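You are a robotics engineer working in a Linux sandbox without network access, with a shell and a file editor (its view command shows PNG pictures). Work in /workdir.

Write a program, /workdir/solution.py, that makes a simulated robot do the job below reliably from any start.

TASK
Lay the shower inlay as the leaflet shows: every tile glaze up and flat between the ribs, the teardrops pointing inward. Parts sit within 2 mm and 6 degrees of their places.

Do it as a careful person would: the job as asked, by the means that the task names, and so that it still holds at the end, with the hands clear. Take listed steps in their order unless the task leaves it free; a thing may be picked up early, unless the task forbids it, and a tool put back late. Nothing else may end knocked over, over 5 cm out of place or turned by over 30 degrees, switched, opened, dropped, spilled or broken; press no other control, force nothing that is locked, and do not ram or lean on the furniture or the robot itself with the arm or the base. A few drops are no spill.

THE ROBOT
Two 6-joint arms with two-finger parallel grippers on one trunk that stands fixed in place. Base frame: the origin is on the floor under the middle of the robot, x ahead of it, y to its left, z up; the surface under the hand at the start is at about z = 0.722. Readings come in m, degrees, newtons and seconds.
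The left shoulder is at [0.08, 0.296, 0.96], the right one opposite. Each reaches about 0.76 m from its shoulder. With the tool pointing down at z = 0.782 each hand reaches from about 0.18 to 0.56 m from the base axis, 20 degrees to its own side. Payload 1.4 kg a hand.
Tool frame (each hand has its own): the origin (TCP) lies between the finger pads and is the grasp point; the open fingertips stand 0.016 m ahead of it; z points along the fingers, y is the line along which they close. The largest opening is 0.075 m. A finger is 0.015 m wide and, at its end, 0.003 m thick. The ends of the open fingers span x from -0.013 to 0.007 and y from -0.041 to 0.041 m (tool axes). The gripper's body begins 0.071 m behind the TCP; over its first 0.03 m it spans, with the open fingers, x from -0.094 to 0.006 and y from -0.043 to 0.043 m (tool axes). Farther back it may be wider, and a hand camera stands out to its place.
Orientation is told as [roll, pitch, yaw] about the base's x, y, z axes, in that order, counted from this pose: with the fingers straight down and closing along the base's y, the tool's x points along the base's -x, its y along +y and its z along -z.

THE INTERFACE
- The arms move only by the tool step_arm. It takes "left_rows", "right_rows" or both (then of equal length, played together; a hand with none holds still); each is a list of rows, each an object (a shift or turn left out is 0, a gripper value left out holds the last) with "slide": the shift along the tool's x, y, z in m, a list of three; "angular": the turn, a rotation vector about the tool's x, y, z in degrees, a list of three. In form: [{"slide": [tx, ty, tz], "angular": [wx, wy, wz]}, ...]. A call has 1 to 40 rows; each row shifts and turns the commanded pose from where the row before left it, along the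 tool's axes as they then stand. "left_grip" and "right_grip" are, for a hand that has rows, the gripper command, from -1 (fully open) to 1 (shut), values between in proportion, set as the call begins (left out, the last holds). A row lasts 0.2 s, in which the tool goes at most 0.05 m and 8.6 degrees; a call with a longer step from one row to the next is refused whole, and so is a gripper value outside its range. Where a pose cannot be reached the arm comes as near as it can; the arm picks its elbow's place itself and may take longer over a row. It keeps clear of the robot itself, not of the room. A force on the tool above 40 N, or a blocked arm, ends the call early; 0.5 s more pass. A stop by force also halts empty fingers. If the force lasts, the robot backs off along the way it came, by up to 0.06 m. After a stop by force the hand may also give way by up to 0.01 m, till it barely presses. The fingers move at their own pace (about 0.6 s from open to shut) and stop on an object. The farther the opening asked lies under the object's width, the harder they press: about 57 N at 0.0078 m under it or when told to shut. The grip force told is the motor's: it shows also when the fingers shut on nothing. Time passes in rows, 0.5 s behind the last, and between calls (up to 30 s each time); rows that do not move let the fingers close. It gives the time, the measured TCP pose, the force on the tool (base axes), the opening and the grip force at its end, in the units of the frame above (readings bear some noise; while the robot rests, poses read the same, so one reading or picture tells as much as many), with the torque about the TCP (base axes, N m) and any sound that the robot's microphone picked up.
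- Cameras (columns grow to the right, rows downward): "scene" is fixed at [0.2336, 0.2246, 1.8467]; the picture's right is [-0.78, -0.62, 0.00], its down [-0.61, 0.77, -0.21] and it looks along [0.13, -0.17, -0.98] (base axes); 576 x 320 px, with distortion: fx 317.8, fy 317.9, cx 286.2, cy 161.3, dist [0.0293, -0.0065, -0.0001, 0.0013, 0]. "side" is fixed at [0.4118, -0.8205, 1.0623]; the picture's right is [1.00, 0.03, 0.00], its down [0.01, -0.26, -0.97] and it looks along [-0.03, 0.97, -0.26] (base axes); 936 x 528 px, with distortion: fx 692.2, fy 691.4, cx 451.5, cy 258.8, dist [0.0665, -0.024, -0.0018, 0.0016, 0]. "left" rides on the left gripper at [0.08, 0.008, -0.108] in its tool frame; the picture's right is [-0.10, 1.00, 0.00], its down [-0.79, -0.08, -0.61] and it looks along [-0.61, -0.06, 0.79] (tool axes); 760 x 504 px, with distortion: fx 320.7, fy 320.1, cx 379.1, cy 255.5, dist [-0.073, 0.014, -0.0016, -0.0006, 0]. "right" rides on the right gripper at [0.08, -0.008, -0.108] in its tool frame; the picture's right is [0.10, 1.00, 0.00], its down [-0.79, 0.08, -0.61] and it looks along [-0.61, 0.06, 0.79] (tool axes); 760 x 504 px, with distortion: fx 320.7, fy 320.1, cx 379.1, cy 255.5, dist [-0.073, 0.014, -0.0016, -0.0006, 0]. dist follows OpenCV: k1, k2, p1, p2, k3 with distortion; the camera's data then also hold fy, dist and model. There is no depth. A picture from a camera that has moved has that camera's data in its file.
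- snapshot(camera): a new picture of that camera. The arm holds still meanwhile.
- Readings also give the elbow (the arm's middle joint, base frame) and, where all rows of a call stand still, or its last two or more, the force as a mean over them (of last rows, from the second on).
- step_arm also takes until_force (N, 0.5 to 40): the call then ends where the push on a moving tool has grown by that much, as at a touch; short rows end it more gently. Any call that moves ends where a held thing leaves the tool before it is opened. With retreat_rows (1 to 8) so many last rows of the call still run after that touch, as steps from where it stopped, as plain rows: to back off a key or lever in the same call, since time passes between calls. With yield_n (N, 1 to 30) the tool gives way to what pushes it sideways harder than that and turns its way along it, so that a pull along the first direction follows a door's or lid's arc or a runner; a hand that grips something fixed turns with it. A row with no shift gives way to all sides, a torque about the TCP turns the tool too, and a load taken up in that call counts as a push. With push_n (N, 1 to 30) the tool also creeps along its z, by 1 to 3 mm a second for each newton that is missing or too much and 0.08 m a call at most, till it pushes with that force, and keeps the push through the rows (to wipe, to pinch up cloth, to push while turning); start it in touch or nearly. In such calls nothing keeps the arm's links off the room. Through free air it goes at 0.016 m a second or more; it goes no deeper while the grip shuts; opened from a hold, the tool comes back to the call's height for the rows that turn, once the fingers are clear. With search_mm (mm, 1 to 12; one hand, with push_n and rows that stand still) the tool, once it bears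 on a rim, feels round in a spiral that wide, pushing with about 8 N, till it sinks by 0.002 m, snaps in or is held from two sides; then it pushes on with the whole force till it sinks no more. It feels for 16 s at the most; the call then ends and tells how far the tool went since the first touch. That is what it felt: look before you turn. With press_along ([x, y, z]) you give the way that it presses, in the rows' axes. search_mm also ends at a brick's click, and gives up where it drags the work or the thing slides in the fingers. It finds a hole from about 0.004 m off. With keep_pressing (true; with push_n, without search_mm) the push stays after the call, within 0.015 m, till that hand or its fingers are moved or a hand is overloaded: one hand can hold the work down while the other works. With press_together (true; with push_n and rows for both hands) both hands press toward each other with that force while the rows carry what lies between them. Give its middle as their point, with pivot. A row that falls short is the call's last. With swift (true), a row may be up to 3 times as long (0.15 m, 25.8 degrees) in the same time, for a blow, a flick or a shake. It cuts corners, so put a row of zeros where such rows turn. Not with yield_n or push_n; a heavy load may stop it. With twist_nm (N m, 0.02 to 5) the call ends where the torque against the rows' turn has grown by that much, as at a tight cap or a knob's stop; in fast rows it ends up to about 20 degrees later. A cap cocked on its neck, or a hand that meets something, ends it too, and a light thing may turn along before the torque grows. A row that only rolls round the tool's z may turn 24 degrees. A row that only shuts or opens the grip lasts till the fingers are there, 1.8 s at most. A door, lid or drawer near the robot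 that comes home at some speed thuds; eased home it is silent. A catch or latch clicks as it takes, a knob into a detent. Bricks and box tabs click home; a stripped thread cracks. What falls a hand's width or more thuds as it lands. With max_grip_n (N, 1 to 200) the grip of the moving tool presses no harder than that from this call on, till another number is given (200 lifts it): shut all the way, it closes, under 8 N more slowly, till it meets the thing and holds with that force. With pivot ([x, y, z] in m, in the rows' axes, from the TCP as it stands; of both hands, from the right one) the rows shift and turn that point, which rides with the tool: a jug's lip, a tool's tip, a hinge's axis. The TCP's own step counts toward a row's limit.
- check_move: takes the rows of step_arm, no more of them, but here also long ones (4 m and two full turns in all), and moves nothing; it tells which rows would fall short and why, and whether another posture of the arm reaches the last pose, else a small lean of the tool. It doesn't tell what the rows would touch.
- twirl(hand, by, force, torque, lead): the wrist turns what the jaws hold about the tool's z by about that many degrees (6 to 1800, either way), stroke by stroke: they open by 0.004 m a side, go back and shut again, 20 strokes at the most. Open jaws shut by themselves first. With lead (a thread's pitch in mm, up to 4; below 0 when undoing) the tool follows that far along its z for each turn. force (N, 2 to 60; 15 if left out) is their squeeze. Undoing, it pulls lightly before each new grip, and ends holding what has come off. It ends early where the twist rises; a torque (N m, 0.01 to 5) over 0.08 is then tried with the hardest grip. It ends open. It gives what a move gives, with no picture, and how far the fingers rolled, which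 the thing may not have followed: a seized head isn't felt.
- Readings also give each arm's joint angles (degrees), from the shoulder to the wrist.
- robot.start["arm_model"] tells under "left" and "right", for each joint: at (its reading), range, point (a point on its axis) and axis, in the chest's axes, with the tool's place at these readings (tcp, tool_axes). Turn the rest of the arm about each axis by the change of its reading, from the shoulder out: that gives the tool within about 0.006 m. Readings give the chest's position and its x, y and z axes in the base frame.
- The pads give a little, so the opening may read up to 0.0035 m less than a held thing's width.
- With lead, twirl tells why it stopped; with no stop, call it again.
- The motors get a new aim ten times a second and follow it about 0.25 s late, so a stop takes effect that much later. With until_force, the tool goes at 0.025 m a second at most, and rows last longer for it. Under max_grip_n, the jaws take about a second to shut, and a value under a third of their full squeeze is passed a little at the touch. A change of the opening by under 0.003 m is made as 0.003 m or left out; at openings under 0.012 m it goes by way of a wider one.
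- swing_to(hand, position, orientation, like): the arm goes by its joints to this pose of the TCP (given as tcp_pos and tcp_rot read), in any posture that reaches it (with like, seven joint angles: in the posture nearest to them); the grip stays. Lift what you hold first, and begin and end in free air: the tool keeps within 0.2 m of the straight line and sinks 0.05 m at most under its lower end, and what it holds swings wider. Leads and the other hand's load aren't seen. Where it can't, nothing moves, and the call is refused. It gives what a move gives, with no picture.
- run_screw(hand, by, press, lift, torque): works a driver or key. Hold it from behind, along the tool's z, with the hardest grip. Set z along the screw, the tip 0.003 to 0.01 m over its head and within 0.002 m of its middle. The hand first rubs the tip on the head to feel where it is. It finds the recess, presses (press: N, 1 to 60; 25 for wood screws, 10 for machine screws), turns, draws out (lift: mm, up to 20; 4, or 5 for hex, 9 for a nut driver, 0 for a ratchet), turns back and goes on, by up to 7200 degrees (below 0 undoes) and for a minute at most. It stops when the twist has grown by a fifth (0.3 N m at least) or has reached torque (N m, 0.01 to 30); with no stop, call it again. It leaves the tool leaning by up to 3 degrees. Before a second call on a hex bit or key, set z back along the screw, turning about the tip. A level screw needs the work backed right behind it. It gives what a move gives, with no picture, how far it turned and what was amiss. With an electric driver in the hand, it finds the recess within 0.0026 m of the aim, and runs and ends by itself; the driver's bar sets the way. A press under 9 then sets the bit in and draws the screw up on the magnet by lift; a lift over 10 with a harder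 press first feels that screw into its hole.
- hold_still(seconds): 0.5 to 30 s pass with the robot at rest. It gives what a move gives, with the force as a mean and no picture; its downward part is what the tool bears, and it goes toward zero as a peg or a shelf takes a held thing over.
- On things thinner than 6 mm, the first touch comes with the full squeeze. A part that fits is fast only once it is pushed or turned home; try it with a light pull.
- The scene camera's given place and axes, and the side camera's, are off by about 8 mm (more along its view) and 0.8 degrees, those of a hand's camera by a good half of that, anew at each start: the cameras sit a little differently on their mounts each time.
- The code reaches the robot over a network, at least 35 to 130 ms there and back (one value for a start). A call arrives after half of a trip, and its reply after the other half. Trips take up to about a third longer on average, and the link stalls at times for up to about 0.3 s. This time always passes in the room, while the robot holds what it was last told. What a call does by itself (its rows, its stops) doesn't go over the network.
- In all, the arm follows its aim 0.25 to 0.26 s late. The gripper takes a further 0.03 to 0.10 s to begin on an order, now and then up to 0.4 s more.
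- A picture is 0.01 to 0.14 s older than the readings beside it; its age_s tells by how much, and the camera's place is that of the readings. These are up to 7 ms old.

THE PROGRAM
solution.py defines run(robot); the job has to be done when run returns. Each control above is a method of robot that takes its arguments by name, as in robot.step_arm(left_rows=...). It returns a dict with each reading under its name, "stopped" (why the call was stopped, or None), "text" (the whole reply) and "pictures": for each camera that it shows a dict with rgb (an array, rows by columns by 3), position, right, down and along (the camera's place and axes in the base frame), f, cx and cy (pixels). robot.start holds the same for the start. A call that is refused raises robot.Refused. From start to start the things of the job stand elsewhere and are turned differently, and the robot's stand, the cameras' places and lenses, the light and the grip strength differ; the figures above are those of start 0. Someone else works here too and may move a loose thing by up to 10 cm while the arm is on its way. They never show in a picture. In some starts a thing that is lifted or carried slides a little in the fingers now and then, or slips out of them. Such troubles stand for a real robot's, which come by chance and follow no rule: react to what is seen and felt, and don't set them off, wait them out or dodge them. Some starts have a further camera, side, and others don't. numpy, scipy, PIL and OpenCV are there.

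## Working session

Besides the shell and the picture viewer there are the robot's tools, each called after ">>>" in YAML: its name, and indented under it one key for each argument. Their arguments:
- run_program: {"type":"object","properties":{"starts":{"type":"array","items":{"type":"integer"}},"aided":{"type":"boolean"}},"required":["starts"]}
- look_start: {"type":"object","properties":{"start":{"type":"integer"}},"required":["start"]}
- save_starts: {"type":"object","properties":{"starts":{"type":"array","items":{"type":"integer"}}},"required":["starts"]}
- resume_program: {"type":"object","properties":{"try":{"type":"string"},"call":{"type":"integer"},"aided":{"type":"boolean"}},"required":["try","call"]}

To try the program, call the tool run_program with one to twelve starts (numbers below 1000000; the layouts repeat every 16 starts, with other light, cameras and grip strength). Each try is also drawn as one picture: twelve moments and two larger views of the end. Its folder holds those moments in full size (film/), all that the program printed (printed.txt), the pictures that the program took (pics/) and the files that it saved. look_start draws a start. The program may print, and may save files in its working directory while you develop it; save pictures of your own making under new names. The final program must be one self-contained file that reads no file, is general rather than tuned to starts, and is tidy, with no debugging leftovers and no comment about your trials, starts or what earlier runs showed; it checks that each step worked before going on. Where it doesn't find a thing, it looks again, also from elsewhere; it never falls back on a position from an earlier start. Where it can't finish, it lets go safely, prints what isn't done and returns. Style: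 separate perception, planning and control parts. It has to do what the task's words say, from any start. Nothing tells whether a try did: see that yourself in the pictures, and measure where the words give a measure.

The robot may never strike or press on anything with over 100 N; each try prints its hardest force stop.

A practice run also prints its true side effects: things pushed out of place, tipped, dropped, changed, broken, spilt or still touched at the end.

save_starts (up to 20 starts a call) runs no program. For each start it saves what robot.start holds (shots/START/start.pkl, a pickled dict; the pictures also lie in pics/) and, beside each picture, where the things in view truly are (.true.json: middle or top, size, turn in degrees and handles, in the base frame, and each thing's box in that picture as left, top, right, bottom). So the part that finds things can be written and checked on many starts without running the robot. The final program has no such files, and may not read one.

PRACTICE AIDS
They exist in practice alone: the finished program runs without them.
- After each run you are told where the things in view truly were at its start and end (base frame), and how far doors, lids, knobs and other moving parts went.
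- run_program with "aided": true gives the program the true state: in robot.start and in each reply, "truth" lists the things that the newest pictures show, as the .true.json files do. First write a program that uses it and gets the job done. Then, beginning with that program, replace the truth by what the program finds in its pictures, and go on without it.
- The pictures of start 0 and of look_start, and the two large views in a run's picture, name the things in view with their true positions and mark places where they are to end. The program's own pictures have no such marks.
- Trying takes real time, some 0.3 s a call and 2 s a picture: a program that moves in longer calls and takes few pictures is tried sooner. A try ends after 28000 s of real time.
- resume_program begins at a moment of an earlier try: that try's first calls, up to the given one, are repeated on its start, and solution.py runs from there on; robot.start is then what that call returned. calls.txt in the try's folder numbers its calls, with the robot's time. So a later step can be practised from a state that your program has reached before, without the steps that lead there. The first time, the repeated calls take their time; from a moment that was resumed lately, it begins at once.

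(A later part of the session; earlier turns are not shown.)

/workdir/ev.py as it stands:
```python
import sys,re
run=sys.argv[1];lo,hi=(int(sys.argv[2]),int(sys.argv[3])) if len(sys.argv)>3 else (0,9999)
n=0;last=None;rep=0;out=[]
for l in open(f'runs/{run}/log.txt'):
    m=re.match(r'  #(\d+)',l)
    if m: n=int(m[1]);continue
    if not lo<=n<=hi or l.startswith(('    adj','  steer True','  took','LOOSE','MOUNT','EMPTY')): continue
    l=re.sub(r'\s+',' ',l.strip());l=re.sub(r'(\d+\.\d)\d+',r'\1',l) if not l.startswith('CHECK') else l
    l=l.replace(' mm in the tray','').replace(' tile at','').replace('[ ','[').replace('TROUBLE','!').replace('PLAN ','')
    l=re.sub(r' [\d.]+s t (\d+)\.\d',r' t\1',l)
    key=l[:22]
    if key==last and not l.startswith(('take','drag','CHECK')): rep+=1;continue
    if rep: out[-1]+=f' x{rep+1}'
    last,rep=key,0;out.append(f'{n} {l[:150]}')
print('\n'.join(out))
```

```bash
cd /workdir; for s in 0 2 3 4 10 12; do echo "== $s"; grep '^TRUE\|^INSPECT\|TRAYMOVE' runs/031_start$s/log.txt | awk '$1!="TRUE" || $3=="black" || $3=="yellow" || $5!="seated" || $4>0 || $7>1' | sed 's/TRUE //; s/seated/S/; s/perched/P/; s/black/b/; s/yellow/y/; s/0\.7//' | tr '\n' '|'; echo; done; python ev.py 031_start9 | grep -v ' take \|CHECK\|OFF\|steer' | awk '!($2=="TRUE" && $6=="seated" && $3<14)' | cut -c1-130 | head -70
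```

```text
== 0
1 green 0 S +0.26 2 None|0 green 0 S +0.33 2 None|2 red 0 S +0.56 2 (39, 0, -90.0)|3 red 0 S +0.39 2 (39, 0, 0.0)|8 white 0 S +0.87 2 (39, 0, -90.0)|4 white 0 S +1.07 2 (39, 0, -90.0)|5 white 0 S +0.69 2 (39, 0, -90.0)|13 blue 0 S +0.38 2 (39, 0, 44.0)|12 blue 0 S +0.66 2 (39, 0, -45.0)|11 blue 0 S +0.99 2 (39, 0, 135.0)|19 y 0 S +0.41 2 None|17 b 0 S +0.33 2 (39, 0, -45.0)|14 b 0 P -0.32 3 (41, 14, -49.0)|14 b 1 S +0.35 3 (39, 0, -45.0)|18 y 0 S +0.54 2 (39, 0, -47.0)|15 b 0 S +0.24 2 None|16 b 0 S +0.17 2 (39, 0, -135.0)|INSPECT [14]|14 b 1 S +0.04 3 (39, 0, -45.0)|
== 2
0 green 0 S +0.16 3 None|1 green 0 S +0.63 2 None|2 red 0 S +1 2 (0.739, 0, 180.0)|3 red 0 S +2 2 (0.739, 0, -90.0)|8 white 0 S +6 2 (0.739, 0, -91.0)|5 white 0 S +1.07 2 (39, 0, -90.0)|4 white 0 S +0.99 2 (39, 0, -90.0)|12 blue 0 S +0.55 2 (39, 0, -45.0)|13 blue 0 S +8 2 (0.739, 0, 45.0)|11 blue 0 P -1.78 3 (44, 11, 135.0)|11 blue 1 S +0.26 1 (39, 0, 136.0)|17 b 0 S +0.22 3 (39, 0, -136.0)|19 y 0 S +0.44 2 None|18 y 0 P -0.61 3 (41, 14, -43.0)|18 y 1 S +0.21 1 (39, 0, -45.0)|14 b 0 S +0.13 3 (39, 0, -43.0)|15 b 0 P -0.69 3 None|15 b 1 S +0.18 1 None|16 b 0 S +0.17 2 (39, 0, -135.0)|INSPECT [0]|0 green 0 empty -0.35 3 None|0 green 0 S +0.16 3 None|
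== 3
0 green 0 S +0.30 2 None|1 green 0 S +0.32 2 None|2 red 0 S +0 2 (0.739, 0, -135.0)|3 red 0 S +0.68 2 (39, 0, -135.0)|9 white 0 S +0.65 2 (39, 0, -90.0)|8 white 0 S +0.66 2 (39, 0, -90.0)|5 white 0 S +0.88 2 (39, 0, -45.0)|6 white 0 S +0.49 2 (39, 0, -89.0)|7 white 0 S +6 2 (0.739, 0, -45.0)|12 blue 0 S +0.68 2 (39, 0, -44.0)|13 blue 0 S +0.34 2 (39, 0, 45.0)|11 blue 0 S +0.49 2 (39, 0, 135.0)|19 y 0 S +0.35 2 None|18 y 0 S +0.51 2 (39, 0, -45.0)|14 b 0 S +0.10 3 (39, 0, -45.0)|16 b 0 S +0.26 3 (39, 0, -136.0)|15 b 0 S +0.15 3 None|17 b 0 S +0.16 3 (39, 0, -47.0)|INSPECT [14]|14 b 0 S +0.03 3 (39, 0, -45.0)|
== 4
0 green 0 S +0.22 3 None|1 green 0 S +0.59 2 None|2 red 0 S +0.59 2 (39, 0, 135.0)|8 white 0 S +0.91 2 (39, 0, -90.0)|9 white 0 S +0.82 2 (39, 0, -90.0)|6 white 0 S +5 2 (0.739, 0, -89.0)|4 white 0 S +1.08 2 (39, 0, -90.0)|5 white 0 S +0.64 2 (39, 0, -90.0)|13 blue 0 S +0.53 2 (39, 0, 44.0)|12 blue 0 S +4 2 (0.739, 0, -45.0)|17 b 0 S +0.34 2 (39, 0, -43.0)|18 y 0 S +0.22 1 (39, 0, -136.0)|14 b 0 S +0.25 2 (39, 0, 46.0)|19 y 0 S +0.21 1 None|15 b 0 S +0.20 2 None|16 b 0 S +0.23 3 (39, 0, -135.0)|INSPECT []|
== 10
1 green 0 S +0.35 2 None|0 green 0 S +0.30 2 None|2 red 0 S +0 2 (0.739, 0, -90.0)|3 red 0 S +0.54 2 (39, 0, -91.0)|9 white 0 S +5 2 (0.739, 0, 90.0)|8 white 0 S +0.97 2 (39, 0, 135.0)|11 blue 0 S +0.54 2 (39, 0, 135.0)|12 blue 0 S +0.37 2 (39, 0, -46.0)|16 b 0 S +0.34 2 (39, 0, -136.0)|19 y 0 S +0.19 1 None|17 b 0 S +0.26 3 (39, 0, -45.0)|18 y 0 S +0.57 2 (39, 0, -42.0)|15 b 0 S +0.17 1 None|14 b 0 S +0.13 3 (39, 0, -134.0)|INSPECT [14, 15]|14 b 0 S +0.18 2 (39, 0, -134.0)|15 b 0 S +0.16 2 None|
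== 12
0 green 0 S +0.26 2 None|1 green 0 S +0.49 2 None|3 red 0 S +0.54 2 (39, 0, -90.0)|2 red 0 S +0.24 2 (39, 0, 180.0)|5 white 0 S +0.85 2 (39, 0, -90.0)|8 white 0 S +2 2 (0.739, 0, -90.0)|9 white 0 S +0.64 2 (39, 0, -90.0)|6 white 0 S +0.64 2 (39, 0, -90.0)|11 blue 0 S +0.54 2 (39, 0, 135.0)|10 blue 0 S +0.59 2 (39, 0, -135.0)|13 blue 0 S +0.54 2 (39, 0, 45.0)|12 blue 0 S +0.40 2 (39, 0, -45.0)|14 b 0 S +0.19 2 (39, 0, 45.0)|19 y 0 S +0.44 2 None|17 b 0 S +0.33 3 (39, 0, -45.0)|18 y 0 S +0.52 2 (39, 0, -134.0)|15 b 0 S +0.28 3 None|16 b 0 S +0.30 2 (39, 0, -135.0)|INSPECT []|
19 TRAY 0.3 0.0 -0.7 missing set() looks 20
79 !! play right stopped in row 11 (right hand): the held thing left the tool; the commanded pose is now the measured one [] [351.
79 ! the right hand did not get there
82 TRUE 5 white 0 empty -0.0 3 None
83 STRAY white [4.2 -135.6 1.1] [74.5 20.7 0.4] 0.9 loose 84
163 TRUE 17 black 0 perched -0.7 3 (0.7, 14, -43.0)
163 drag black right 0.3 [310.8 -3.8 736.5] [44.3 0. 11.7] spot [-0. 4.1 10. ] att [50.0 -0. 0. ] way [2.8 -2.9] black (-28, -57) 
169 TRUE 17 black 1 perched -0.6 3 (0.7, 14, -43.0)
169 drag black right 0.3 [310.8 -3.8 736.5] [44.3 0. 11.7] spot [-0. 4.1 10. ] att [50.0 -0. 0. ] way [2.8 -2.9] black (-28, -57) 
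176 TRUE 17 black 2 perched -0.7 3 (0.7, 14, -43.0)
176 drag black right 0.3 [310.8 -3.8 736.5] [44.3 0. 11.7] spot [-0. 4.1 10. ] att [50.0 -0. 0. ] way [2.8 -2.9] black (-28, -57) 
184 TRUE 17 black 3 perched -0.6 3 (0.7, 14, -43.0)
184 drag black right 0.3 [310.8 -3.8 736.5] [44.3 0. 11.7] spot [-0. 4.1 10. ] att [50.0 -0. 0. ] way [2.8 -2.9] black (-28, -57) 
191 TRUE 17 black 4 empty -0.5 3 (0.7, 13, -43.0)
191 drag black right 0.3 [310.8 -3.8 736.5] [44.3 0. 11.7] spot [-3.4 -0.9 10. ] att [49.3 -0. 0. ] way [10. 17.3] None t861
209 TRUE 15 black 0 seated +0.1 2 None
223 TRUE 18 yellow 0 seated +0.5 2 (0.7, 0, -133.0)
240 TRUE 16 black 0 seated +0.3 2 (0.7, 0, -137.0)
257 TRUE 14 black 0 seated +0.3 3 (0.7, 0, -45.0)
274 TRUE 19 yellow 0 seated +0.4 2 None
280 NO ['black (28, 57)', 'black (28, -57)', 'black (-28, 57)', 'black (-28, -57)', 'yellow (28, 0)', 'yellow (-28, 0)'] [] 0.0s
280 ! no tile can be had
286 NO ['black (28, 57)', 'black (28, -57)', 'black (-28, 57)', 'black (-28, -57)', 'yellow (28, 0)', 'yellow (-28, 0)'] [] 0.0s
286 ! no tile can be had
292 NO ['black (28, 57)', 'black (28, -57)', 'black (-28, 57)', 'black (-28, -57)', 'yellow (28, 0)', 'yellow (-28, 0)'] [] 0.0s
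292 ! no tile can be had
298 NO ['black (28, 57)', 'black (28, -57)', 'black (-28, 57)', 'black (-28, -57)', 'yellow (28, 0)', 'yellow (-28, 0)'] [] 0.0s
298 ! no tile can be had
299 STRAY black [369.4 189.2 -12.4 ] [75.6 -0. -0. ] 0.7 loose 300
300 drag black left 6.9 [713.3 235.9 722. ] [74.9 -0. -0. ] spot [1.2 -5.5 11.7] att [-95.5 -0. 40. ] way [-90. 0.] None t1554
301 ! the tile is not where it was
307 NO ['black (28, 57)', 'black (28, -57)', 'black (-28, 57)', 'black (-28, -57)', 'yellow (28, 0)', 'yellow (-28, 0)'] [] 0.0s
307 ! no tile can be had
313 NO ['black (28, 57)', 'black (28, -57)', 'black (-28, 57)', 'black (-28, -57)', 'yellow (28, 0)', 'yellow (-28, 0)'] [] 0.0s
313 ! no tile can be had
319 NO ['black (28, 57)', 'black (28, -57)', 'black (-28, 57)', 'black (-28, -57)', 'yellow (28, 0)', 'yellow (-28, 0)'] [] 0.0s
319 ! no tile can be had
325 NO ['black (28, 57)', 'black (28, -57)', 'black (-28, 57)', 'black (-28, -57)', 'yellow (28, 0)', 'yellow (-28, 0)'] [] 0.0s
325 ! no tile can be had
331 NO ['black (28, 57)', 'black (28, -57)', 'black (-28, 57)', 'black (-28, -57)', 'yellow (28, 0)', 'yellow (-28, 0)'] [] 0.0s
331 ! no tile can be had
333 INSPECT [0, 1, 14, 15]
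336 TRUE 0 green 0 empty -0.3 3 None
340 TRUE 14 black 0 seated +0.2 3 (0.7, 0, -45.0)
342 TRUE 15 black 0 seated +0.1 2 None
378 NO ['black (28, 57)', 'black (28, -57)', 'black (-28, 57)', 'black (-28, -57)', 'yellow (28, 0)', 'yellow (-28, 0)'] [] 0.0s
378 ! no tile can be had
384 NO ['black (28, 57)', 'black (28, -57)', 'black (-28, 57)', 'black (-28, -57)', 'yellow (28, 0)', 'yellow (-28, 0)'] [] 0.0s
384 ! no tile can be had
390 NO ['black (28, 57)', 'black (28, -57)', 'black (-28, 57)', 'black (-28, -57)', 'yellow (28, 0)', 'yellow (-28, 0)'] [] 0.0s
390 ! no tile can be had
396 NO ['black (28, 57)', 'black (28, -57)', 'black (-28, 57)', 'black (-28, -57)', 'yellow (28, 0)', 'yellow (-28, 0)'] [] 0.0s
396 ! no tile can be had
402 NO ['black (28, 57)', 'black (28, -57)', 'black (-28, 57)', 'black (-28, -57)', 'yellow (28, 0)', 'yellow (-28, 0)'] [] 0.0s
402 ! no tile can be had
408 NO ['black (28, 57)', 'black (28, -57)', 'black (-28, 57)', 'black (-28, -57)', 'yellow (28, 0)', 'yellow (-28, 0)'] [] 0.0s
408 ! no tile can be had
408 STRAY black [-32.5 -60.7 9.9] [121.6 -0.3 -0.2] 0.7 loose 409
410 ! the tile is not where it was
416 NO ['black (28, 57)', 'black (28, -57)', 'black (-28, 57)', 'black (-28, -57)', 'yellow (28, 0)', 'yellow (-28, 0)'] [] 0.0s
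416 ! no tile can be had
422 NO ['black (28, 57)', 'black (28, -57)', 'black (-28, 57)', 'black (-28, -57)', 'yellow (28, 0)', 'yellow (-28, 0)'] [] 0.0s
422 ! no tile can be had
428 NO ['black (28, 57)', 'black (28, -57)', 'black (-28, 57)', 'black (-28, -57)', 'yellow (28, 0)', 'yellow (-28, 0)'] [] 0.0s
428 ! no tile can be had
428 END cpu 144 looks 429
```

```bash
cd /workdir && python ev.py 031_start8 | grep -v 'CHECK.*seated\|steer' | awk '!($2=="TRUE" && $6=="seated" && $3<14 && $3>1) && $2!="OFF" && !($2=="take" && $3!="green" && $3!="black")' | cut -c1-140 | head -90
```

```text
10 TRAY 0.5 0.0 -1.9 missing set() looks 11
10 take green right 5.9 [686.3 -100.5 722. ] [-102.1 -0. 0. ] grasp [180. 35. -15.] [89.9 0.5 7.5] 27.2 [514.9 -349.6] t116
16 take green right 1.0 [511.5 -349.2 722. ] [-0.1 -0. 0. ] grasp [-0. -0. 0.] [-50.6 0. 9.5] 27.2 green (-94, 0) t168
27 TRUE 1 green 0 seated +0.3 2 None
27 drag green left 7.3 [722.9 151.2 722. ] [86.8 -0. 0. ] spot [-0.3 -12.1 17.7] att [-102.5 -0. 40. ] way [-70. 0.] None t138
32 take green left 4.3 [654.4 154.9 722. ] [69.9 -0. 0. ] grasp [180. -10. 15.] [52. -0.5 7.5] 27.2 green (94, 0) t246
46 ! the tile did not come to its place
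52 ! the tile did not come to its place
60 ! the tile did not come to its place
72 ! the tile did not come to its place
81 ! the tile did not come to its place
81 !! play left stopped in row 6 (left hand): the force on the tool changed by as much as was asked; the commanded pose now lies on the row'
81 STRAY green! [118.2 -12.2 -12.3] [90.1 -0.0 -0.1] 0.8 loose 82
88 drag green! left 34.0 [623.5 54. 722. ] [87.7 -0. 0. ] spot [54.3 8.7 15.5] att [71.0 0. -30. ] way [45. -77.9] None t428
98 NO ['green (94, 0)', 'green (-94, 0)'] [] 0.0s
98 ! no tile can be had
104 NO ['green (94, 0)', 'green (-94, 0)'] [] 0.0s
104 ! no tile can be had
110 NO ['green (94, 0)', 'green (-94, 0)'] [] 0.0s
110 ! no tile can be had
116 NO ['green (94, 0)', 'green (-94, 0)'] [] 0.0s
116 ! no tile can be had
122 NO ['green (94, 0)', 'green (-94, 0)'] [] 0.0s
122 ! no tile can be had
128 NO ['green (94, 0)', 'green (-94, 0)'] [] 0.0s
128 ! no tile can be had
134 NO ['green (94, 0)', 'green (-94, 0)'] [] 0.0s
134 ! no tile can be had
140 NO ['green (94, 0)', 'green (-94, 0)'] [] 0.0s
140 ! no tile can be had
146 NO ['green (94, 0)', 'green (-94, 0)'] [] 0.0s
146 ! no tile can be had
152 NO ['green (94, 0)', 'green (-94, 0)'] [] 0.0s
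152 ! no tile can be had
252 STRAY green! [172.7 -88.7 -12.4] [-91.2 -0.0 0.1] 0.9 loose 253
323 take black left 0.4 [470.3 443.0 722. ] [46.5 -0. 0. ] grasp [-0. -10. 0.] [-5.6 0. 5. ] 33.8 black (-28, 57) t1956
333 TRUE 16 black 0 seated +0.3 3 None
344 TRUE 19 yellow 0 seated +0.4 2 None
356 TRUE 18 yellow 0 seated +0.2 1 None
356 take black right 1.1 [524.6 -289.0 722. ] [-11.6 -0. 0. ] grasp [90. -5. 0.] [-0. -5. 5.] 33.8 black (-28, -57) t2027
373 ! the tile did not come to its place
384 TRUE 17 black 0 seated +0.3 3 (0.7, 0, -135.0)
386 take black left 1.7 [345.1 -203.6 722. ] [34.5 -0. 0. ] grasp [-90. 20. 0.] [0. 1.3 5. ] 33.8 black (28, 57) t2229
396 TRUE 14 black 0 seated +0.2 3 None
396 take black right 2.3 [602.5 -286.6 722. ] [-0.7 -0. 0. ] grasp [-0. 25. 0.] [-0.8 0. 5. ] 33.8 black (28, -57) t2238
397 ! the tile is not where it was
397 take black right 3.2 [626.8 -238.5 722. ] [-1.5 -0. 0. ] grasp [-0. 25. 0.] [-0.8 0. 5. ] 33.8 black (28, -57) t2293
412 ! the tile did not come to its place
424 CHECK black (28, -57) 15 NOT FILLED 422 3 perched -0.02/0.46 -0.05/0.99 -0.09/1.48 [0.3 0.55 0.87] [2.4 -4.52 -2.37] [1.2 0. 1.7] [-0. 9
424 TRUE 15 black 0 perched -0.0 3 None
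424 drag black left 0.7 [532.3 13.2 736.1 ] [43.0 9.4 0. ] spot [4.1 0. 10. ] att [-31.0 20. 0. ] way [-2.3 -2.1] black (28, -57) t2289
431 CHECK black (28, -57) 15 NOT FILLED 429 3 perched -0.26/0.79 -0.29/1.34 -0.48/1.74 [0.84 0.57 0.46] [-5.39 -4.23 -5.5 ] [0.85 0.85 3.13]
431 TRUE 15 black 1 perched -0.4 3 None
431 drag black left 0.7 [531.5 13.6 737.5] [43.0 8.0 9.5] spot [2.9 2.9 10. ] att [-31.0 20. 0. ] way [-0.2 -3.0] black (28, -57) t2397
437 CHECK black (28, -57) 15 NOT FILLED 435 3 perched -0.25/0.75 -0.23/1.23 -0.44/1.68 [0.87 0.79 0.37] [-7.24 -4.13 -3.91] [0.85 0.85 3.13]
437 TRUE 15 black 2 perched -0.4 3 None
437 drag black left 0.7 [531.5 13.6 737.5] [43.0 8.0 9.5] spot [2.9 2.9 10. ] att [-31.0 20. 0. ] way [-0.2 -3.0] black (28, -57) t2426
443 CHECK black (28, -57) 15 NOT FILLED 441 3 perched -0.17/0.68 -0.19/1.23 -0.40/1.71 [0.84 0.79 0.54] [-5.78 -3.35 -4.23] [0.85 0.85 3.13]
443 TRUE 15 black 3 perched -0.4 3 None
443 drag black left 0.7 [531.5 13.6 737.5] [43.0 8.0 9.5] spot [2.9 2.9 10. ] att [-31.0 20. 0. ] way [-0.2 -3.0] black (28, -57) t2456
449 CHECK black (28, -57) 15 NOT FILLED 447 3 empty -0.17/0.71 -0.16/1.18 -0.39/1.66 [0.88 0.52 0.44] [-6.05 -3.39 -3.98] [0.85 0.85 3.13] [
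449 TRUE 15 black 4 empty -0.3 3 None
449 drag black left 0.0 [531.5 13.6 737.5] [43.0 8.0 9.5] spot [-2.3 -2.6 10. ] att [-31.7 20. 0. ] way [0. 20.] None t2485
459 NO ['black (28, 57)', 'black (28, -57)', 'black (-28, 57)', 'black (-28, -57)', 'yellow (28, 0)', 'yellow (-28, 0)'] [] 0.0s
459 ! no tile can be had
465 NO ['black (28, 57)', 'black (28, -57)', 'black (-28, 57)', 'black (-28, -57)', 'yellow (28, 0)', 'yellow (-28, 0)'] [] 0.0s
465 ! no tile can be had
467 INSPECT []
467 END cpu 279 looks 468
```

```bash
cd /workdir && awk '/#32 /,/#83 /' runs/031_start8/log.txt | sed 's/  */ /g; s/ sure11 s[0-9]* d\[[^]]*\]//' | cut -c1-150 | head -125
```

```text
 #32 l z77.0 e27 loose 19 missing 
PLAN take green left 4.30 [654.42 154.96 722. ] [69.99 -0. 0. ] grasp [180. -10. 15.] [52. -0.5 7.5] 27.2 green tile at (94, 0) mm in the tray 4.7s t 
 #33 l z51.3 e20 loose 19 missing 
 #34 l z24.5 e20
 adjust [ 0.26 -0.27 -0.09 -0.98 0.72 -17.02] lag [-0.44 -2.66 0.44] F [ 2.7 -0.1 0.5]
 #35 l z6.2 e24
 adjust [ 0.04 -0.08 -0.1 0.43 -0.23 0.93] lag [ 0.3 -2.34 1.34] F [-2.1 0.6 0.4]
 #36 l z8.1 e24
 took 13.4 49.8 grip [53.1 0. -1.86] [-179.98 -10.26 -0.1 ]
 #37 l z51.9 e20 load 0.97/79 g[52.65 -0.1 -0.04][-179.77 -10.13 -0.1 ] w13.4
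 adjust [ 0. 0. 0.01 0.18 -0.43 -11.58] lag [-1.34 -1.2 0.3 ] F [ 1.2 0. -0.7]
 #38 l z39.8 e21 load 0.94/102 g[52.72 0.12 0.17][-179.83 -9.78 -0.07] w13.4
 adjust [ 0. 0. 0.08 0.57 -0.31 0. ] lag [-1.65 -1.5 -1.08] F [ 6. -1.7 -1.6]
 #39 l z37.6 e22 load 0.95/102 g[52.72 0.12 0.17][-179.83 -9.78 -0.07] w13.4
 steer True z 14.0 err [-0.24 -0.45 -1.39] [ 0.3 0.27 -0.49]
 adjust [-0. 0. -0.21 0.6 -0.25 -7.68] lag [-1.71 -1.58 1.61] F [-2.8 2.3 -0.6]
 #40 l z33.4 e23 load 0.92/102 g[52.72 0.12 0.17][-179.83 -9.78 -0.07] w13.4
 adjust [ 0. -0. 0.09 0.01 0.49 -3.89] lag [-1.31 -1.26 2.6 ] F [ 0.8 0.7 -1.7]
 #41 l z30.6 e23 load 0.92/102 g[52.72 0.12 0.17][-179.83 -9.78 -0.07] w13.4
 steer True z 4.5 err [0.73 0.32 1.31] [-0.1 0.47 -0.05]
 adjust [-0. -0. 0. 0.01 0.01 2.84] lag [-2.35 -1.47 -1.15] F [ 3.2 -0.5 -1.3]
 adjust [-0.06 -0.02 -0.01 4.28 -8.4 0.25] lag [-0.78 -0.19 2.18] F [-4.6 3. -1.1]
 adjust [-0.02 -0.01 -0. 1.29 -2.39 0.12] lag [0. 0.72 1.97] F [-4.1 2.9 -0.6]
 adjust [-0.03 -0.03 -0. 1.5 -2.48 0.22] lag [2.43 1.04 2.04] F [2.6 2.5 2.6]
 adjust [-0.03 -0.03 -0. 1.4 -2.46 0.22] lag [1.54 2.76 1.45] F [3.4 1.8 3.8]
 #42 l sure11 s154 WAITED d[ 0.3 -0.02 0.27 -4.31 5.16 -0.5 ] z32.7 e7 load 0.83/97 g[52.72 0.12 0.17][-179.83 -9.78 -0.07] w13.4
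 adjust [-0. -0. -0.45 0.47 -0. -3.02] lag [2.04 2.56 3.51] F [2.2 2.5 3.5]
 #43 l z32.5 e5 load 0.80/97 g[52.72 0.12 0.17][-179.83 -9.78 -0.07] w13.4
 adjust [ 0. -0. -0.27 0.28 -0. -3.07] lag [4.63 1.61 7.12] F [-2.4 5. 6.4]
 #44 l sure11 s22 WAITED d[ 0.82 0.43 0.04 -2.65 2.24 -2.45] z30.6 e6 load 0.95/97 g[52.72 0.12 0.17][-179.83 -9.78 -0.07] w13.4
 adjust [-0. -0. -0.28 0.29 -0. -0. ] lag [3.38 2.13 4.46] F [-2.6 3.6 2.2]
 #45 l z30.6 e6 load 0.95/97 g[52.72 0.12 0.17][-179.83 -9.78 -0.07] w13.4
 steer True z 4.0 err [-0.46 1.77 1.13] [ 0.36 -0.52 0.5 ]
 adjust [-3.74 0.45 -0.29 0.39 0.71 -3.93] lag [ 2.96 -0.12 3.14] F [ 5.3 -2.3 2.8]
 #46 l sure11 s78 WAITED d[-0.06 -1.04 -0.31 7.42 -3.99 5.38] z31.0 e17 load 0.98/102 g[52.72 0.12 0.17][-179.83 -9.78 -0.07] w13.4
 steer False z 2.2 err [ 8.79 10.37 6.23] [-1.26 0.08 2.02]
TROUBLE the tile did not come to its place
 #47 l z46.6 e16 load 0.78/101 g[52.72 0.12 0.17][-179.83 -9.78 -0.07] w13.4
 adjust [ 0. 0. -0. 0.58 0.36 -6.96] lag [-3.58 -0.73 -1.54] F [ 3.3 -1.5 -0.8]
 #48 l z40.1 e18 load 0.92/102 g[52.72 0.12 0.17][-179.83 -9.78 -0.07] w13.4
 steer True z 14.0 err [ 0.58 -0.4 0.92] [-0.02 0.04 -0.56]
 adjust [-0. 0. -0.01 0.6 0.42 -9.8 ] lag [-2.94 -1.39 1.08] F [-0.6 -0.1 -1.3]
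 #49 l z33.8 e20 load 0.84/102 g[52.72 0.12 0.17][-179.83 -9.78 -0.07] w13.4
 adjust [-0. 0. -0.01 -0.32 0.82 -3.9 ] lag [-2.06 -1.3 0.9 ] F [-2. 1.4 -0.8]
 #50 l z29.6 e20 load 0.93/102 g[52.72 0.12 0.17][-179.83 -9.78 -0.07] w13.4
 adjust [ 0. 0. -0.04 -0.87 1.03 0. ] lag [-2.05 -1.55 -1.29] F [ 3. -2.8 -1.4]
 #51 l z26.8 e22 load 0.98/102 g[52.72 0.12 0.17][-179.83 -9.78 -0.07] w13.4
 steer True z 4.5 err [ 1.15 0.34 -2.72] [ 0.15 0.21 -0.14]
 adjust [-0.13 -0.2 -0.01 6.95 -9.54 0.74] lag [-0.77 -1.22 1.51] F [-5.3 2.7 0.1]
 adjust [-0.05 -0.1 -0. 2.35 -2.86 0.41] lag [ 0.76 -0.82 2.48] F [-3.4 2.1 -0.3]
 adjust [-0.03 -0.03 -0. 1.38 -2.49 0.22] lag [0.82 0.18 2.34] F [-0.7 2.9 1.2]
 adjust [-0.02 -0.02 -0. 1.24 -2.44 0.19] lag [ 1.3 -0.81 2.87] F [-3.7 1.1 0.9]
 #52 l sure11 s140 WAITED d[ 0.18 0.01 0.16 -4.51 4.01 -0.22] z34.1 e3 load 0.99/102 g[52.72 0.12 0.17][-179.83 -9.78 -0.07] w13.4
 steer False z 4.0 err [ 2.76 -0.68 5.08] [ 0.32 -0.65 0.31]
TROUBLE the tile did not come to its place
 #53 l z51.7 e9 load 0.96/94 g[52.72 0.12 0.17][-179.83 -9.78 -0.07] w13.4
 adjust [ -0. 0. 0.05 1.14 3.79 -11.62] lag [-3.15 0.44 -4.14] F [ 4.4 -2.2 -3.3]
 #54 l z34.0 e13 load 0.90/102 g[52.72 0.12 0.17][-179.83 -9.78 -0.07] w13.4
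 adjust [-0.41 -0.65 0.06 0.7 -0.83 5.13] lag [-1.65 0.15 -0.87] F [ 4. -1.1 -1.5]
 #55 l z42.6 e14 load 0.99/82 g[52.72 0.12 0.17][-179.83 -9.78 -0.07] w13.4
 adjust [ 0. -0. 0.08 -1.39 0.51 0. ] lag [-2.05 -0.06 -0.97] F [ 3.6 -0.6 -1. ]
 #56 l z42.7 e17 load 0.92/78 g[52.72 0.12 0.17][-179.83 -9.78 -0.07] w13.4
 adjust [ 0. 0. 0.06 -1.17 0.23 -0. ] lag [-3.32 0.92 -1.78] F [ 3.7 -2.2 -1.5]
 #57 l z41.9 e20 load 0.89/98 g[52.72 0.12 0.17][-179.83 -9.78 -0.07] w13.4
 steer True z 14.0 err [-0.6 0.2 2.49] [-0.13 -0.08 -0.23]
 adjust [ 0. 0. 0.07 0.23 -0.31 -11.43] lag [-2.08 0.09 -0.53] F [ 1.6 -1.4 -1.2]
 #58 l z32.2 e20 load 0.98/97 g[52.72 0.12 0.17][-179.83 -9.78 -0.07] w13.4
 adjust [ 0. -0. 0.06 -1.21 0.25 -2.34] lag [-2.62 -0.91 -1.6 ] F [ 3. -1.4 -1.8]
 #59 l z28.5 e23 load 0.94/102 g[52.72 0.12 0.17][-179.83 -9.78 -0.07] w13.4
 steer True z 4.5 err [-0.45 1.17 -1.54] [ 0.41 -0.08 -0.06]
 adjust [-0.14 -0.21 -0.01 7.71 -9.92 0.77] lag [ 2.62 -2.16 5.41] F [-4.4 2.7 4.4]
 adjust [-0.02 -0.01 -0. 1.1 -2.38 0.14] lag [-0.52 0.53 1.58] F [-0.8 1.4 -0.7]
 adjust [-0.02 -0.01 -0. 1.1 -2.38 0.14] lag [-0.5 -0.06 0.85] F [4.1 0. 1.6]
 adjust [-0.02 -0.01 -0. 1.1 -2.38 0.14] lag [-1.05 -2.42 0.81] F [ 0. -0.3 -1.9]
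 #60 l z32.7 e8 load 0.96/97 g[52.72 0.12 0.17][-179.83 -9.78 -0.07] w13.4
 steer False z 4.0 err [7.57 1.86 4.35] [0.39 0.06 0.57]
TROUBLE the tile did not come to its place
 #61 l z49.4 e7 load 0.95/97 g[52.72 0.12 0.17][-179.83 -9.78 -0.07] w13.4
 adjust [-0. -0. -0.16 0.97 2.58 -9.68] lag [-0.83 -2.54 1.4 ] F [-2.2 1.6 -0.7]
 #62 l z41.8 e9 load 0.93/102 g[52.72 0.12 0.17][-179.83 -9.78 -0.07] w13.4
 steer True z 14.0 err [1.72 0.49 2.39] [-0.27 -0.13 -0.13]
 adjust [ -0. -0. 0.17 -0.03 1.32 -11.22] lag [-1.76 -4.45 1.69] F [ 5.1 -0.7 1.1]
 #63 l z31.1 e13 load 0.94/97 g[52.72 0.12 0.17][-179.83 -9.78 -0.07] w13.4
 adjust [-0. -0. 0.1 -2.2 2.03 -1.37] lag [-0.84 -4.87 2.98] F [ 4.2 -0.4 1.4]
 #64 l z31.1 e19 load 0.94/99 g[52.72 0.12 0.17][-179.83 -9.78 -0.07] w13.4
 adjust [-0. 0. -0.09 -2.93 0.6 -1.38] lag [ 0.93 -4.92 3.59] F [ 4.3 -1.4 2. ]
 #65 l z30.6 e22 load 0.94/97 g[52.72 0.12 0.17][-179.83 -9.78 -0.07] w13.4
 adjust [ 0.65 0.09 -0.12 -2.82 0.45 0.67] lag [ 2.33 -6.04 3.37] F [2.5 0.3 1.3]
 #66 l z31.0 e23 load 0.96/101 g[52.72 0.12 0.17][-179.83 -9.78 -0.07] w13.4
 adjust [-0. -0. -0.22 -2.09 0.53 0. ] lag [ 1.51 -4.6 0.81] F [ 3.7 -1.5 -0.9]
 #67 l z27.6 e25 load 0.77/74 g[52.72 0.12 0.17][-179.83 -9.78 -0.07] w13.4
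 steer True z 4.5 err [-0.71 -1.31 -2.03] [ 0.13 0.02 -0.08]
 adjust [ -0.13 -0.21 -0.01 8.13 -10.07 0.73] lag [-0.72 -2.34 0.95] F [-5.4 2.5 -0.3]
 adjust [-0.06 -0.11 -0. 2.66 -3.02 0.44] lag [ 3.2 -2.25 -2.63] F [-21.5 10. 0.7]
 adjust [-0.02 -0.01 -0. 1.1 -2.39 0.14] lag [1.46 0.03 2.65] F [3.3 0.6 3.7]
 adjust [-0.02 -0.01 -0. 1.1 -2.39 0.14] lag [1.05 1.59 2.22] F [-1.8 2.7 1.4]
 #68 l z31.8 e9 load 0.97/97 g[52.72 0.12 0.17][-179.83 -9.78 -0.07] w13.4
 adjust [-1.33 0.24 -0.35 0.42 0.3 -1.39] lag [-4.49 4.22 -2.69] F [ 4.7 -0.4 0.4]
 #69 l sure11 s8 WAITED d[-0.45 -0.75 0.14 5.12 -0.76 5.1 ] z30.8 e13 load 0.98/97 g[52.72 0.12 0.17][-179.83 -9.78 -0.07] w13.4
 steer True z 4.0 err [-0.31 1.27 1.73] [ 0.01 -0.11 -0.11]
 adjust [-3.43 0.01 -0.02 0.02 0.64 -7.12] lag [-2.73 3.61 5.52] F [ 1.9 1. 10.4]
 #70 l z28.4 e20 load 0.97/97 g[52.72 0.12 0.17][-179.83 -9.78 -0.07] w13.4
 adjust [-1.27 -0.21 0.23 -0.28 0.21 -1.33] lag [-3.29 3.84 6.3 ] F [ 0.7 2. 11. ]
 #71 l z28.4 e24 load 0.93/102 g[52.72 0.12 0.17][-179.83 -9.78 -0.07] w13.4
 adjust [-0. -0. 0.21 -0.22 0. -4.61] lag [-3.24 3.63 10.1 ] F [-0.3 3.4 15.3]
 #72 l z28.4 e24 load 0.82/102 g[52.72 0.12 0.17][-179.83 -9.78 -0.07] w13.4
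 steer False z 2.2 err [0.4 2.07 5.47] [-0.19 0.58 -0.43]
TROUBLE the tile did not come to its place
 #73 l z48.3 e15 load 0.94/75 g[52.72 0.12 0.17][-179.83 -9.78 -0.07] w13.4
 adjust [ 0. 0. -0. 0.01 2.69 -8.55] lag [-3.65 -1.25 -2.13] F [ 3.8 -2.2 -1.1]
 #74 l z36.4 e19 load 0.95/83 g[52.72 0.12 0.17][-179.83 -9.78 -0.07] w13.4
 adjust [-0.17 -0.55 0.03 2.32 1.26 2.79] lag [-2.62 -1.67 -0.45] F [ 1.9 -1.5 -1.1]
 #75 l z41.1 e20 load 0.89/82 g[52.72 0.12 0.17][-179.83 -9.78 -0.07] w13.4
 adjust [-0. 0. -0.02 -0.89 1.38 0. ] lag [-3.41 -2.05 -2.07] F [ 3.3 -2.2 -1.3]
 #76 l z39.1 e21 load 0.85/102 g[52.72 0.12 0.17][-179.83 -9.78 -0.07] w13.4
 steer True z 14.0 err [ 0.72 -0.26 -0.04] [ 0.05 0.01 -0.19]
 adjust [-0. -0. -0.04 0.45 0.49 -8.91] lag [-2.36 -1.55 0.06] F [ 0.4 -0.7 -0.3]
 #77 l z33.4 e23 load 0.96/97 g[52.72 0.12 0.17][-179.83 -9.78 -0.07] w13.4
 adjust [ 0. -0. -0.04 -1.13 -0.24 -3.6 ] lag [-1.43 -1.5 1.37] F [-0.2 -0.3 -0.7]
 #78 l z31.0 e23 load 0.95/102 g[52.72 0.12 0.17][-179.83 -9.78 -0.07] w13.4
 adjust [-0. 0. -0.04 -1.19 -0.24 0. ] lag [-1.84 -1.26 -0.73] F [ 3.9 -1.5 -1.2]
 #79 l z27.8 e25 load 0.98/102 g[52.72 0.12 0.17][-179.83 -9.78 -0.07] w13.4
 steer True z 4.5 err [-0.88 0.22 -1.99] [0.17 0.12 0.16]
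 adjust [ -0.15 -0.24 -0.02 8.6 -10.26 1. ] lag [-0.69 -2.55 1.59] F [-5.4 2. 0.5]
 adjust [-0.02 -0.01 -0. 1.09 -2.38 0.13] lag [-3.43 0.41 -2.31] F [ 3.2 -0.8 -0.8]
```

```bash
cd /workdir && ls && wc -l src/*.py && diff -r src src_030 | head -150
```

```text
a1.py
a2.py
a3.py
a4.py
a5.py
a6.py
a7.py
a8.py
an_perch.py
an_perch2.py
b1.py
b2.py
b3.py
b4.py
b5.py
base.py
build.py
c1.py
c2.py
c3.py
c4.py
c5.py
c6.py
callof.py
core.py
d1.py
d2.py
d3.py
d4.py
d5.py
d6.py
d7.py
d8.py
dev_a.py
dev_b.py
dev_c.py
dev_common.py
dev_d.py
dev_e.py
dev_f.py
dev_g.py
dev_h.py
dev_i.py
dev_perch.py
dev_s.py
dev_survey.py
e1.py
e100.py
e101.py
e102.py
e2.py
ed.py
ends.py
ev.py
f1.py
f2.py
f3.py
f4.py
f5.py
f6.py
f7.py
fin.py
fitlib.py
g1.py
g2.py
g3.py
g4.py
geo.py
h1.py
h2.py
h3.py
h4.py
kin.py
pics
plot.py
runs
shots
show.py
sl.py
solution.py
src
src_012
src_018
src_020
src_021
src_022
src_026
src_027
src_029
src_030
st_e2.py
st_empty.py
st_lean.py
st_perch.py
st_tint.py
start0
t1.py
t10.py
t11.py
t2.py
t3.py
t3b.py
t4.py
t5.py
t6.py
t7.py
t8.py
t9.py
tmp
u1.py
u10.py
u2.py
u3.py
u4.py
u5.py
u6.py
u7.py
u8.py
u9.py
v1.py
v2.py
v3.py
v4.py
w1.py
w2.py
w3.py
w4.py
w5.py
w6.py
w7.py
w8.py
w9.py
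x1.py
y1.py
y2.py
y3.py
y4.py
y5.py
z1.py
z2.py
z3.py
z4.py
z5.py
    63 src/00_head.py
   114 src/10_geometry.py
   165 src/20_models.py
   330 src/30_vision.py
   235 src/40_detect.py
   209 src/42_strays.py
   330 src/45_world.py
   168 src/50_kinematics.py
   102 src/60_paths.py
   437 src/65_plans.py
   119 src/70_hand.py
   166 src/80_skills.py
   191 src/90_job.py
  2629 total
diff -r src/42_strays.py src_030/42_strays.py
75c75
<                        for miss in (1.2, 2.2, 4.5) for tile in near(miss * MM, 8)]
---
>                        for tile in near(2.2 * MM, 8) + near(4.5 * MM, 8)]
diff -r src/60_paths.py src_030/60_paths.py
42,43c42,43
< def viewpoint(hand, point, distance, yaw, slant, farthest):
<     """A pose within reach that shows the point clear of the fingers, from about this yaw and slant."""
---
> def viewpoint(hand, point, distance, yaw, lean, farthest):
>     """A pose within reach, near this yaw and lean, that shows the point clear of the fingers."""
51c51
<     wanted = attitude(yaw) @ [np.sin(slant), 0, -np.cos(slant)]
---
>     slant, astray = (np.arccos(np.minimum((sights * way).sum(1), 1)) for way in ((0, 0, -1), turns @ gaze))
53,54c53
<     cost = sum(np.arccos(np.minimum((sights * way).sum(1), 1)) for way in (wanted, turns @ gaze))
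<     cost += 0.25 * np.abs(options[:, 0]) + 0.8 * np.abs(options[:, 1] - 0.6 * slant)
---
>     cost = slant + astray + 0.25 * np.abs(options[:, 0]) + 0.8 * np.abs(options[:, 1] - lean)
diff -r src/65_plans.py src_030/65_plans.py
369,370c369
<         sink = apply(tile.pose, (*spots[best], tile.height))[2] - FLOOR - tile.height
<         plan.slot, plan.press = slot, np.clip(sink, 2 * MM, 5 * MM) + (2 + slot.nudges) * MM
---
>         plan.slot, plan.press = slot, (2.5 + slot.nudges) * MM
425,426c424,425
<     def viewpoint(self, hand, point, distance, yaw, slant=0.0):
<         return viewpoint(hand, point, distance, yaw, slant, self.world.farthest())
---
>     def viewpoint(self, hand, point, distance, yaw, lean=0.0):
>         return viewpoint(hand, point, distance, yaw, lean, self.world.farthest())
435c434
<         return hand, self.viewpoint(hand, point, distance, yaw)
---
>         return hand, self.viewpoint(hand, point, distance, yaw, -5 * DEG)
diff -r src/90_job.py src_030/90_job.py
16,17c16,17
<     def go_to_see(self, hand, point, distance, yaw, slant=0):
<         self.worker.travel(hand, self.planner.viewpoint(hand, point, distance, yaw * DEG, slant * DEG))
---
>     def go_to_see(self, hand, point, distance, yaw, lean=0):
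>         self.worker.travel(hand, self.planner.viewpoint(hand, point, distance, yaw * DEG, lean * DEG))
55c55
<             for yaw in (-100, 0):
---
>             for yaw, lean in ((-100, 0), (0, 15)):
57c57
<                     self.go_to_see(hand, self.world.tray.pose[:3, 3], 0.2, hand.sign * yaw)
---
>                     self.go_to_see(hand, self.world.tray.pose[:3, 3], 0.2, hand.sign * yaw, lean)
100c100
<             self.check(plan.hand, plan.slot)
---
>             self.check(plan.hand, plan.slot, (0, 100, -100))
105,106c105,106
<     def check(self, hand, slot):
<         """See whether a tile sits in its slot; unless that is plain, look at a slant from both sides."""
---
>     def check(self, hand, slot, turns):
>         """See whether a tile sits in its slot; unless that is plain, turn the hand and look again."""
109,112c109,111
<         far_side = -np.copysign(90, angles_of(hand.where())[0])
<         for yaw in (None, far_side, -far_side):
<             if yaw:
<                 self.go_to_see(hand, slot.tile.middle(), 0.18, yaw, 38)
---
>         for turn in turns:
>             if turn:
>                 self.go_to_see(hand, slot.tile.middle(), 0.19, angles_of(hand.where())[0] / DEG + turn)
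121,122c120
<             self.go_to_see(self.worker.active(), slot.tile.middle(), 0.18, 0, 25)
<             self.check(self.worker.active(), slot)
---
>             self.check(self.worker.active(), slot, (30, 100, -100))
```

```bash
cd /workdir && cat src/90_job.py
```

```text
# ======================================================================================
# The job
# ======================================================================================

class Job:
    """Works through the leaflet, one checked action at a time."""

    SECONDS = 5000

    def __init__(self, robot):
        self.hands = [Hand(robot, side) for side in ("left", "right")]
        self.world = World()
        self.planner = Planner(self.world, self.hands)
        self.worker = Worker(self.world, self.hands)

    def go_to_see(self, hand, point, distance, yaw, slant=0):
        self.worker.travel(hand, self.planner.viewpoint(hand, point, distance, yaw * DEG, slant * DEG))

    def measure_mount(self, hand):
        """Find the camera's seat on its hand from the fingers, against other backgrounds if need be."""
        self.worker.park(hand)
        results = []
        while len(results) < 3 and all(score < 0.6 for _, score in results):
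            if results:
                hand.move(shift(0.04, -hand.sign * 0.06, -0.02) @ hand.where())
            views = []
            for opening in (WIDEST, 28 * MM):
                hand.set_opening(opening)
                views.append(hand.view())
            results.append(find_mount(views))
        hand.mount, _ = max(results, key=lambda result: result[1])
        hand.set_opening(0, max_grip_n=10)

    def find_tray(self, hand):
        known = [] if self.world.tray is None else [self.world.tray.pose[:2, 3]] * 2
        points = known + [(0.44, 0.05), (0.44, 0.2), (0.44, -0.12), (0.55, 0.05), (0.33, 0.05)] * 2
        for point, yaw in zip(points, itertools.cycle((-60, -20, -85))):
            with suppress(Trouble):
                self.go_to_see(hand, np.r_[point, FLOOR], 0.3, hand.sign * yaw)
                if self.world.find_tray(hand):
                    return
        raise Trouble("the tray was not found")

    def keep_tray(self, hand):
        if self.world.tray_lost:
            self.world.tray_lost = False
            self.find_tray(hand)

    def prepare(self):
        """Measure each camera's seat, and each arm's errors against the tray; then find the tiles."""
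        for hand in self.hands:
            self.measure_mount(hand)
        for hand in self.hands:
            self.find_tray(hand)
            for yaw in (-100, 0):
                with suppress(Trouble):
                    self.go_to_see(hand, self.world.tray.pose[:3, 3], 0.2, hand.sign * yaw)
                    self.world.look(hand, search=True)
        self.search(24)

    def search(self, looks):
        """Look round, each time from elsewhere, till every tile is accounted for."""
        for _ in range(looks):
            if self.world.missing():
                with suppress(Trouble):
                    hand, where = self.planner.lookout()
                    self.keep_tray(hand)
                    self.worker.travel(hand, where)
                    self.world.look(hand, search=True)

    def carry(self, plan):
        """Take a tile and set it down; if it will not go where it should, put it aside."""
        hand = plan.hand
        self.worker.take(plan)
        for attempt in range(5):
            try:
                self.keep_tray(hand)
                self.worker.set_down(plan)
                return plan
            except Trouble:
                hand.wait()
                if attempt == 4 or not hand.load or not hand.holds(hand.load):
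                    raise
            if attempt >= 2:
                if plan.slot:
                    plan.slot.failures += 1
                plan = min((self.planner.aside(hand), plan), key=lambda plan: not np.isfinite(plan.cost))

    def act(self, plan):
        if isinstance(plan, Transfer):
            plan = self.carry(plan)
        elif plan.slot:
            plan.slot.nudges += 1
            plan.slot.state = "unsure"
            self.worker.drag(plan)
        else:
            self.world.lose(self.worker.drag(plan))
        if plan.slot:
            plan.slot.nudges *= isinstance(plan, Drag)
            self.check(plan.hand, plan.slot)
        else:
            self.world.suspect(plan.end.middle(), 0.05, 3)
            self.world.look(plan.hand, search=True)

    def check(self, hand, slot):
        """See whether a tile sits in its slot; unless that is plain, look at a slant from both sides."""
        self.world.expect(slot)
        seating = Seating(slot.kind, slot.tile.pose, self.world.bodies())
        far_side = -np.copysign(90, angles_of(hand.where())[0])
        for yaw in (None, far_side, -far_side):
            if yaw:
                self.go_to_see(hand, slot.tile.middle(), 0.18, yaw, 38)
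            seating.weigh(self.world.look(hand))
            if seating.is_plain():
                break
        self.world.judge(slot, seating)

    def advance(self, step):
        self.keep_tray(self.worker.active())
        for slot in self.world.having("unsure"):
            self.go_to_see(self.worker.active(), slot.tile.middle(), 0.18, 0, 25)
            self.check(self.worker.active(), slot)
        self.search(6)
        if not all(slot.state == "seated" for slot in step):
            plan = self.planner.choose(step)
            if not np.isfinite(plan.cost):
                raise Trouble("no tile can be had")
            self.act(plan)

    def complete(self, step):
        failures = 0
        while failures < 10 and self.has_time() and not all(slot.state == "seated" for slot in step):
            self.planner.whim = 0.7 * failures
            try:
                self.advance(step)
                failures = 0
            except Trouble:
                failures += 1
                self.let_go()

    def inspect(self):
        """Look over the whole inlay from two sides, and mark the tiles that need a closer look."""
        hand, slots = self.worker.active(), self.world.having("seated")
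        seatings = [Seating(slot.kind, slot.tile.pose, self.world.bodies()) for slot in slots]
        for yaw in (-90, 0):
            self.go_to_see(hand, self.world.tray.pose[:3, 3], 0.21, hand.sign * yaw)
            view = self.world.look(hand)
            for seating in seatings:
                seating.weigh(view)
        for slot, seating in zip(slots, seatings):
            if not seating.is_there() or seating.perched(-0.05):
                slot.state = "unsure"

    def has_time(self):
        return max(hand.clock() for hand in self.hands) < self.SECONDS

    def let_go(self):
        for hand in self.hands:
            with suppress(Trouble):
                self.worker.let_go(hand)

    def work(self):
        self.prepare()
        for step in self.world.steps:
            self.complete(step)
        with suppress(Trouble):
            self.inspect()
        for step in self.world.steps:
            self.complete(step)

    def finish(self):
        """Leave the hands empty and clear, and tell what is not done."""
        self.let_go()
        for hand in self.hands:
            with suppress(Trouble):
                self.worker.park(hand)
        undone = [slot for slot in self.world.slots if slot.state != "seated"]
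        for slot in undone:
            print(f"Not done: {slot} ({slot.state}).")
        if not undone:
            print("The inlay is laid.")


def run(robot):
    job = Job(robot)
    try:
        job.work()
    except Trouble as trouble:
        print(f"Stopped: {trouble}.")
    finally:
        job.finish()
```

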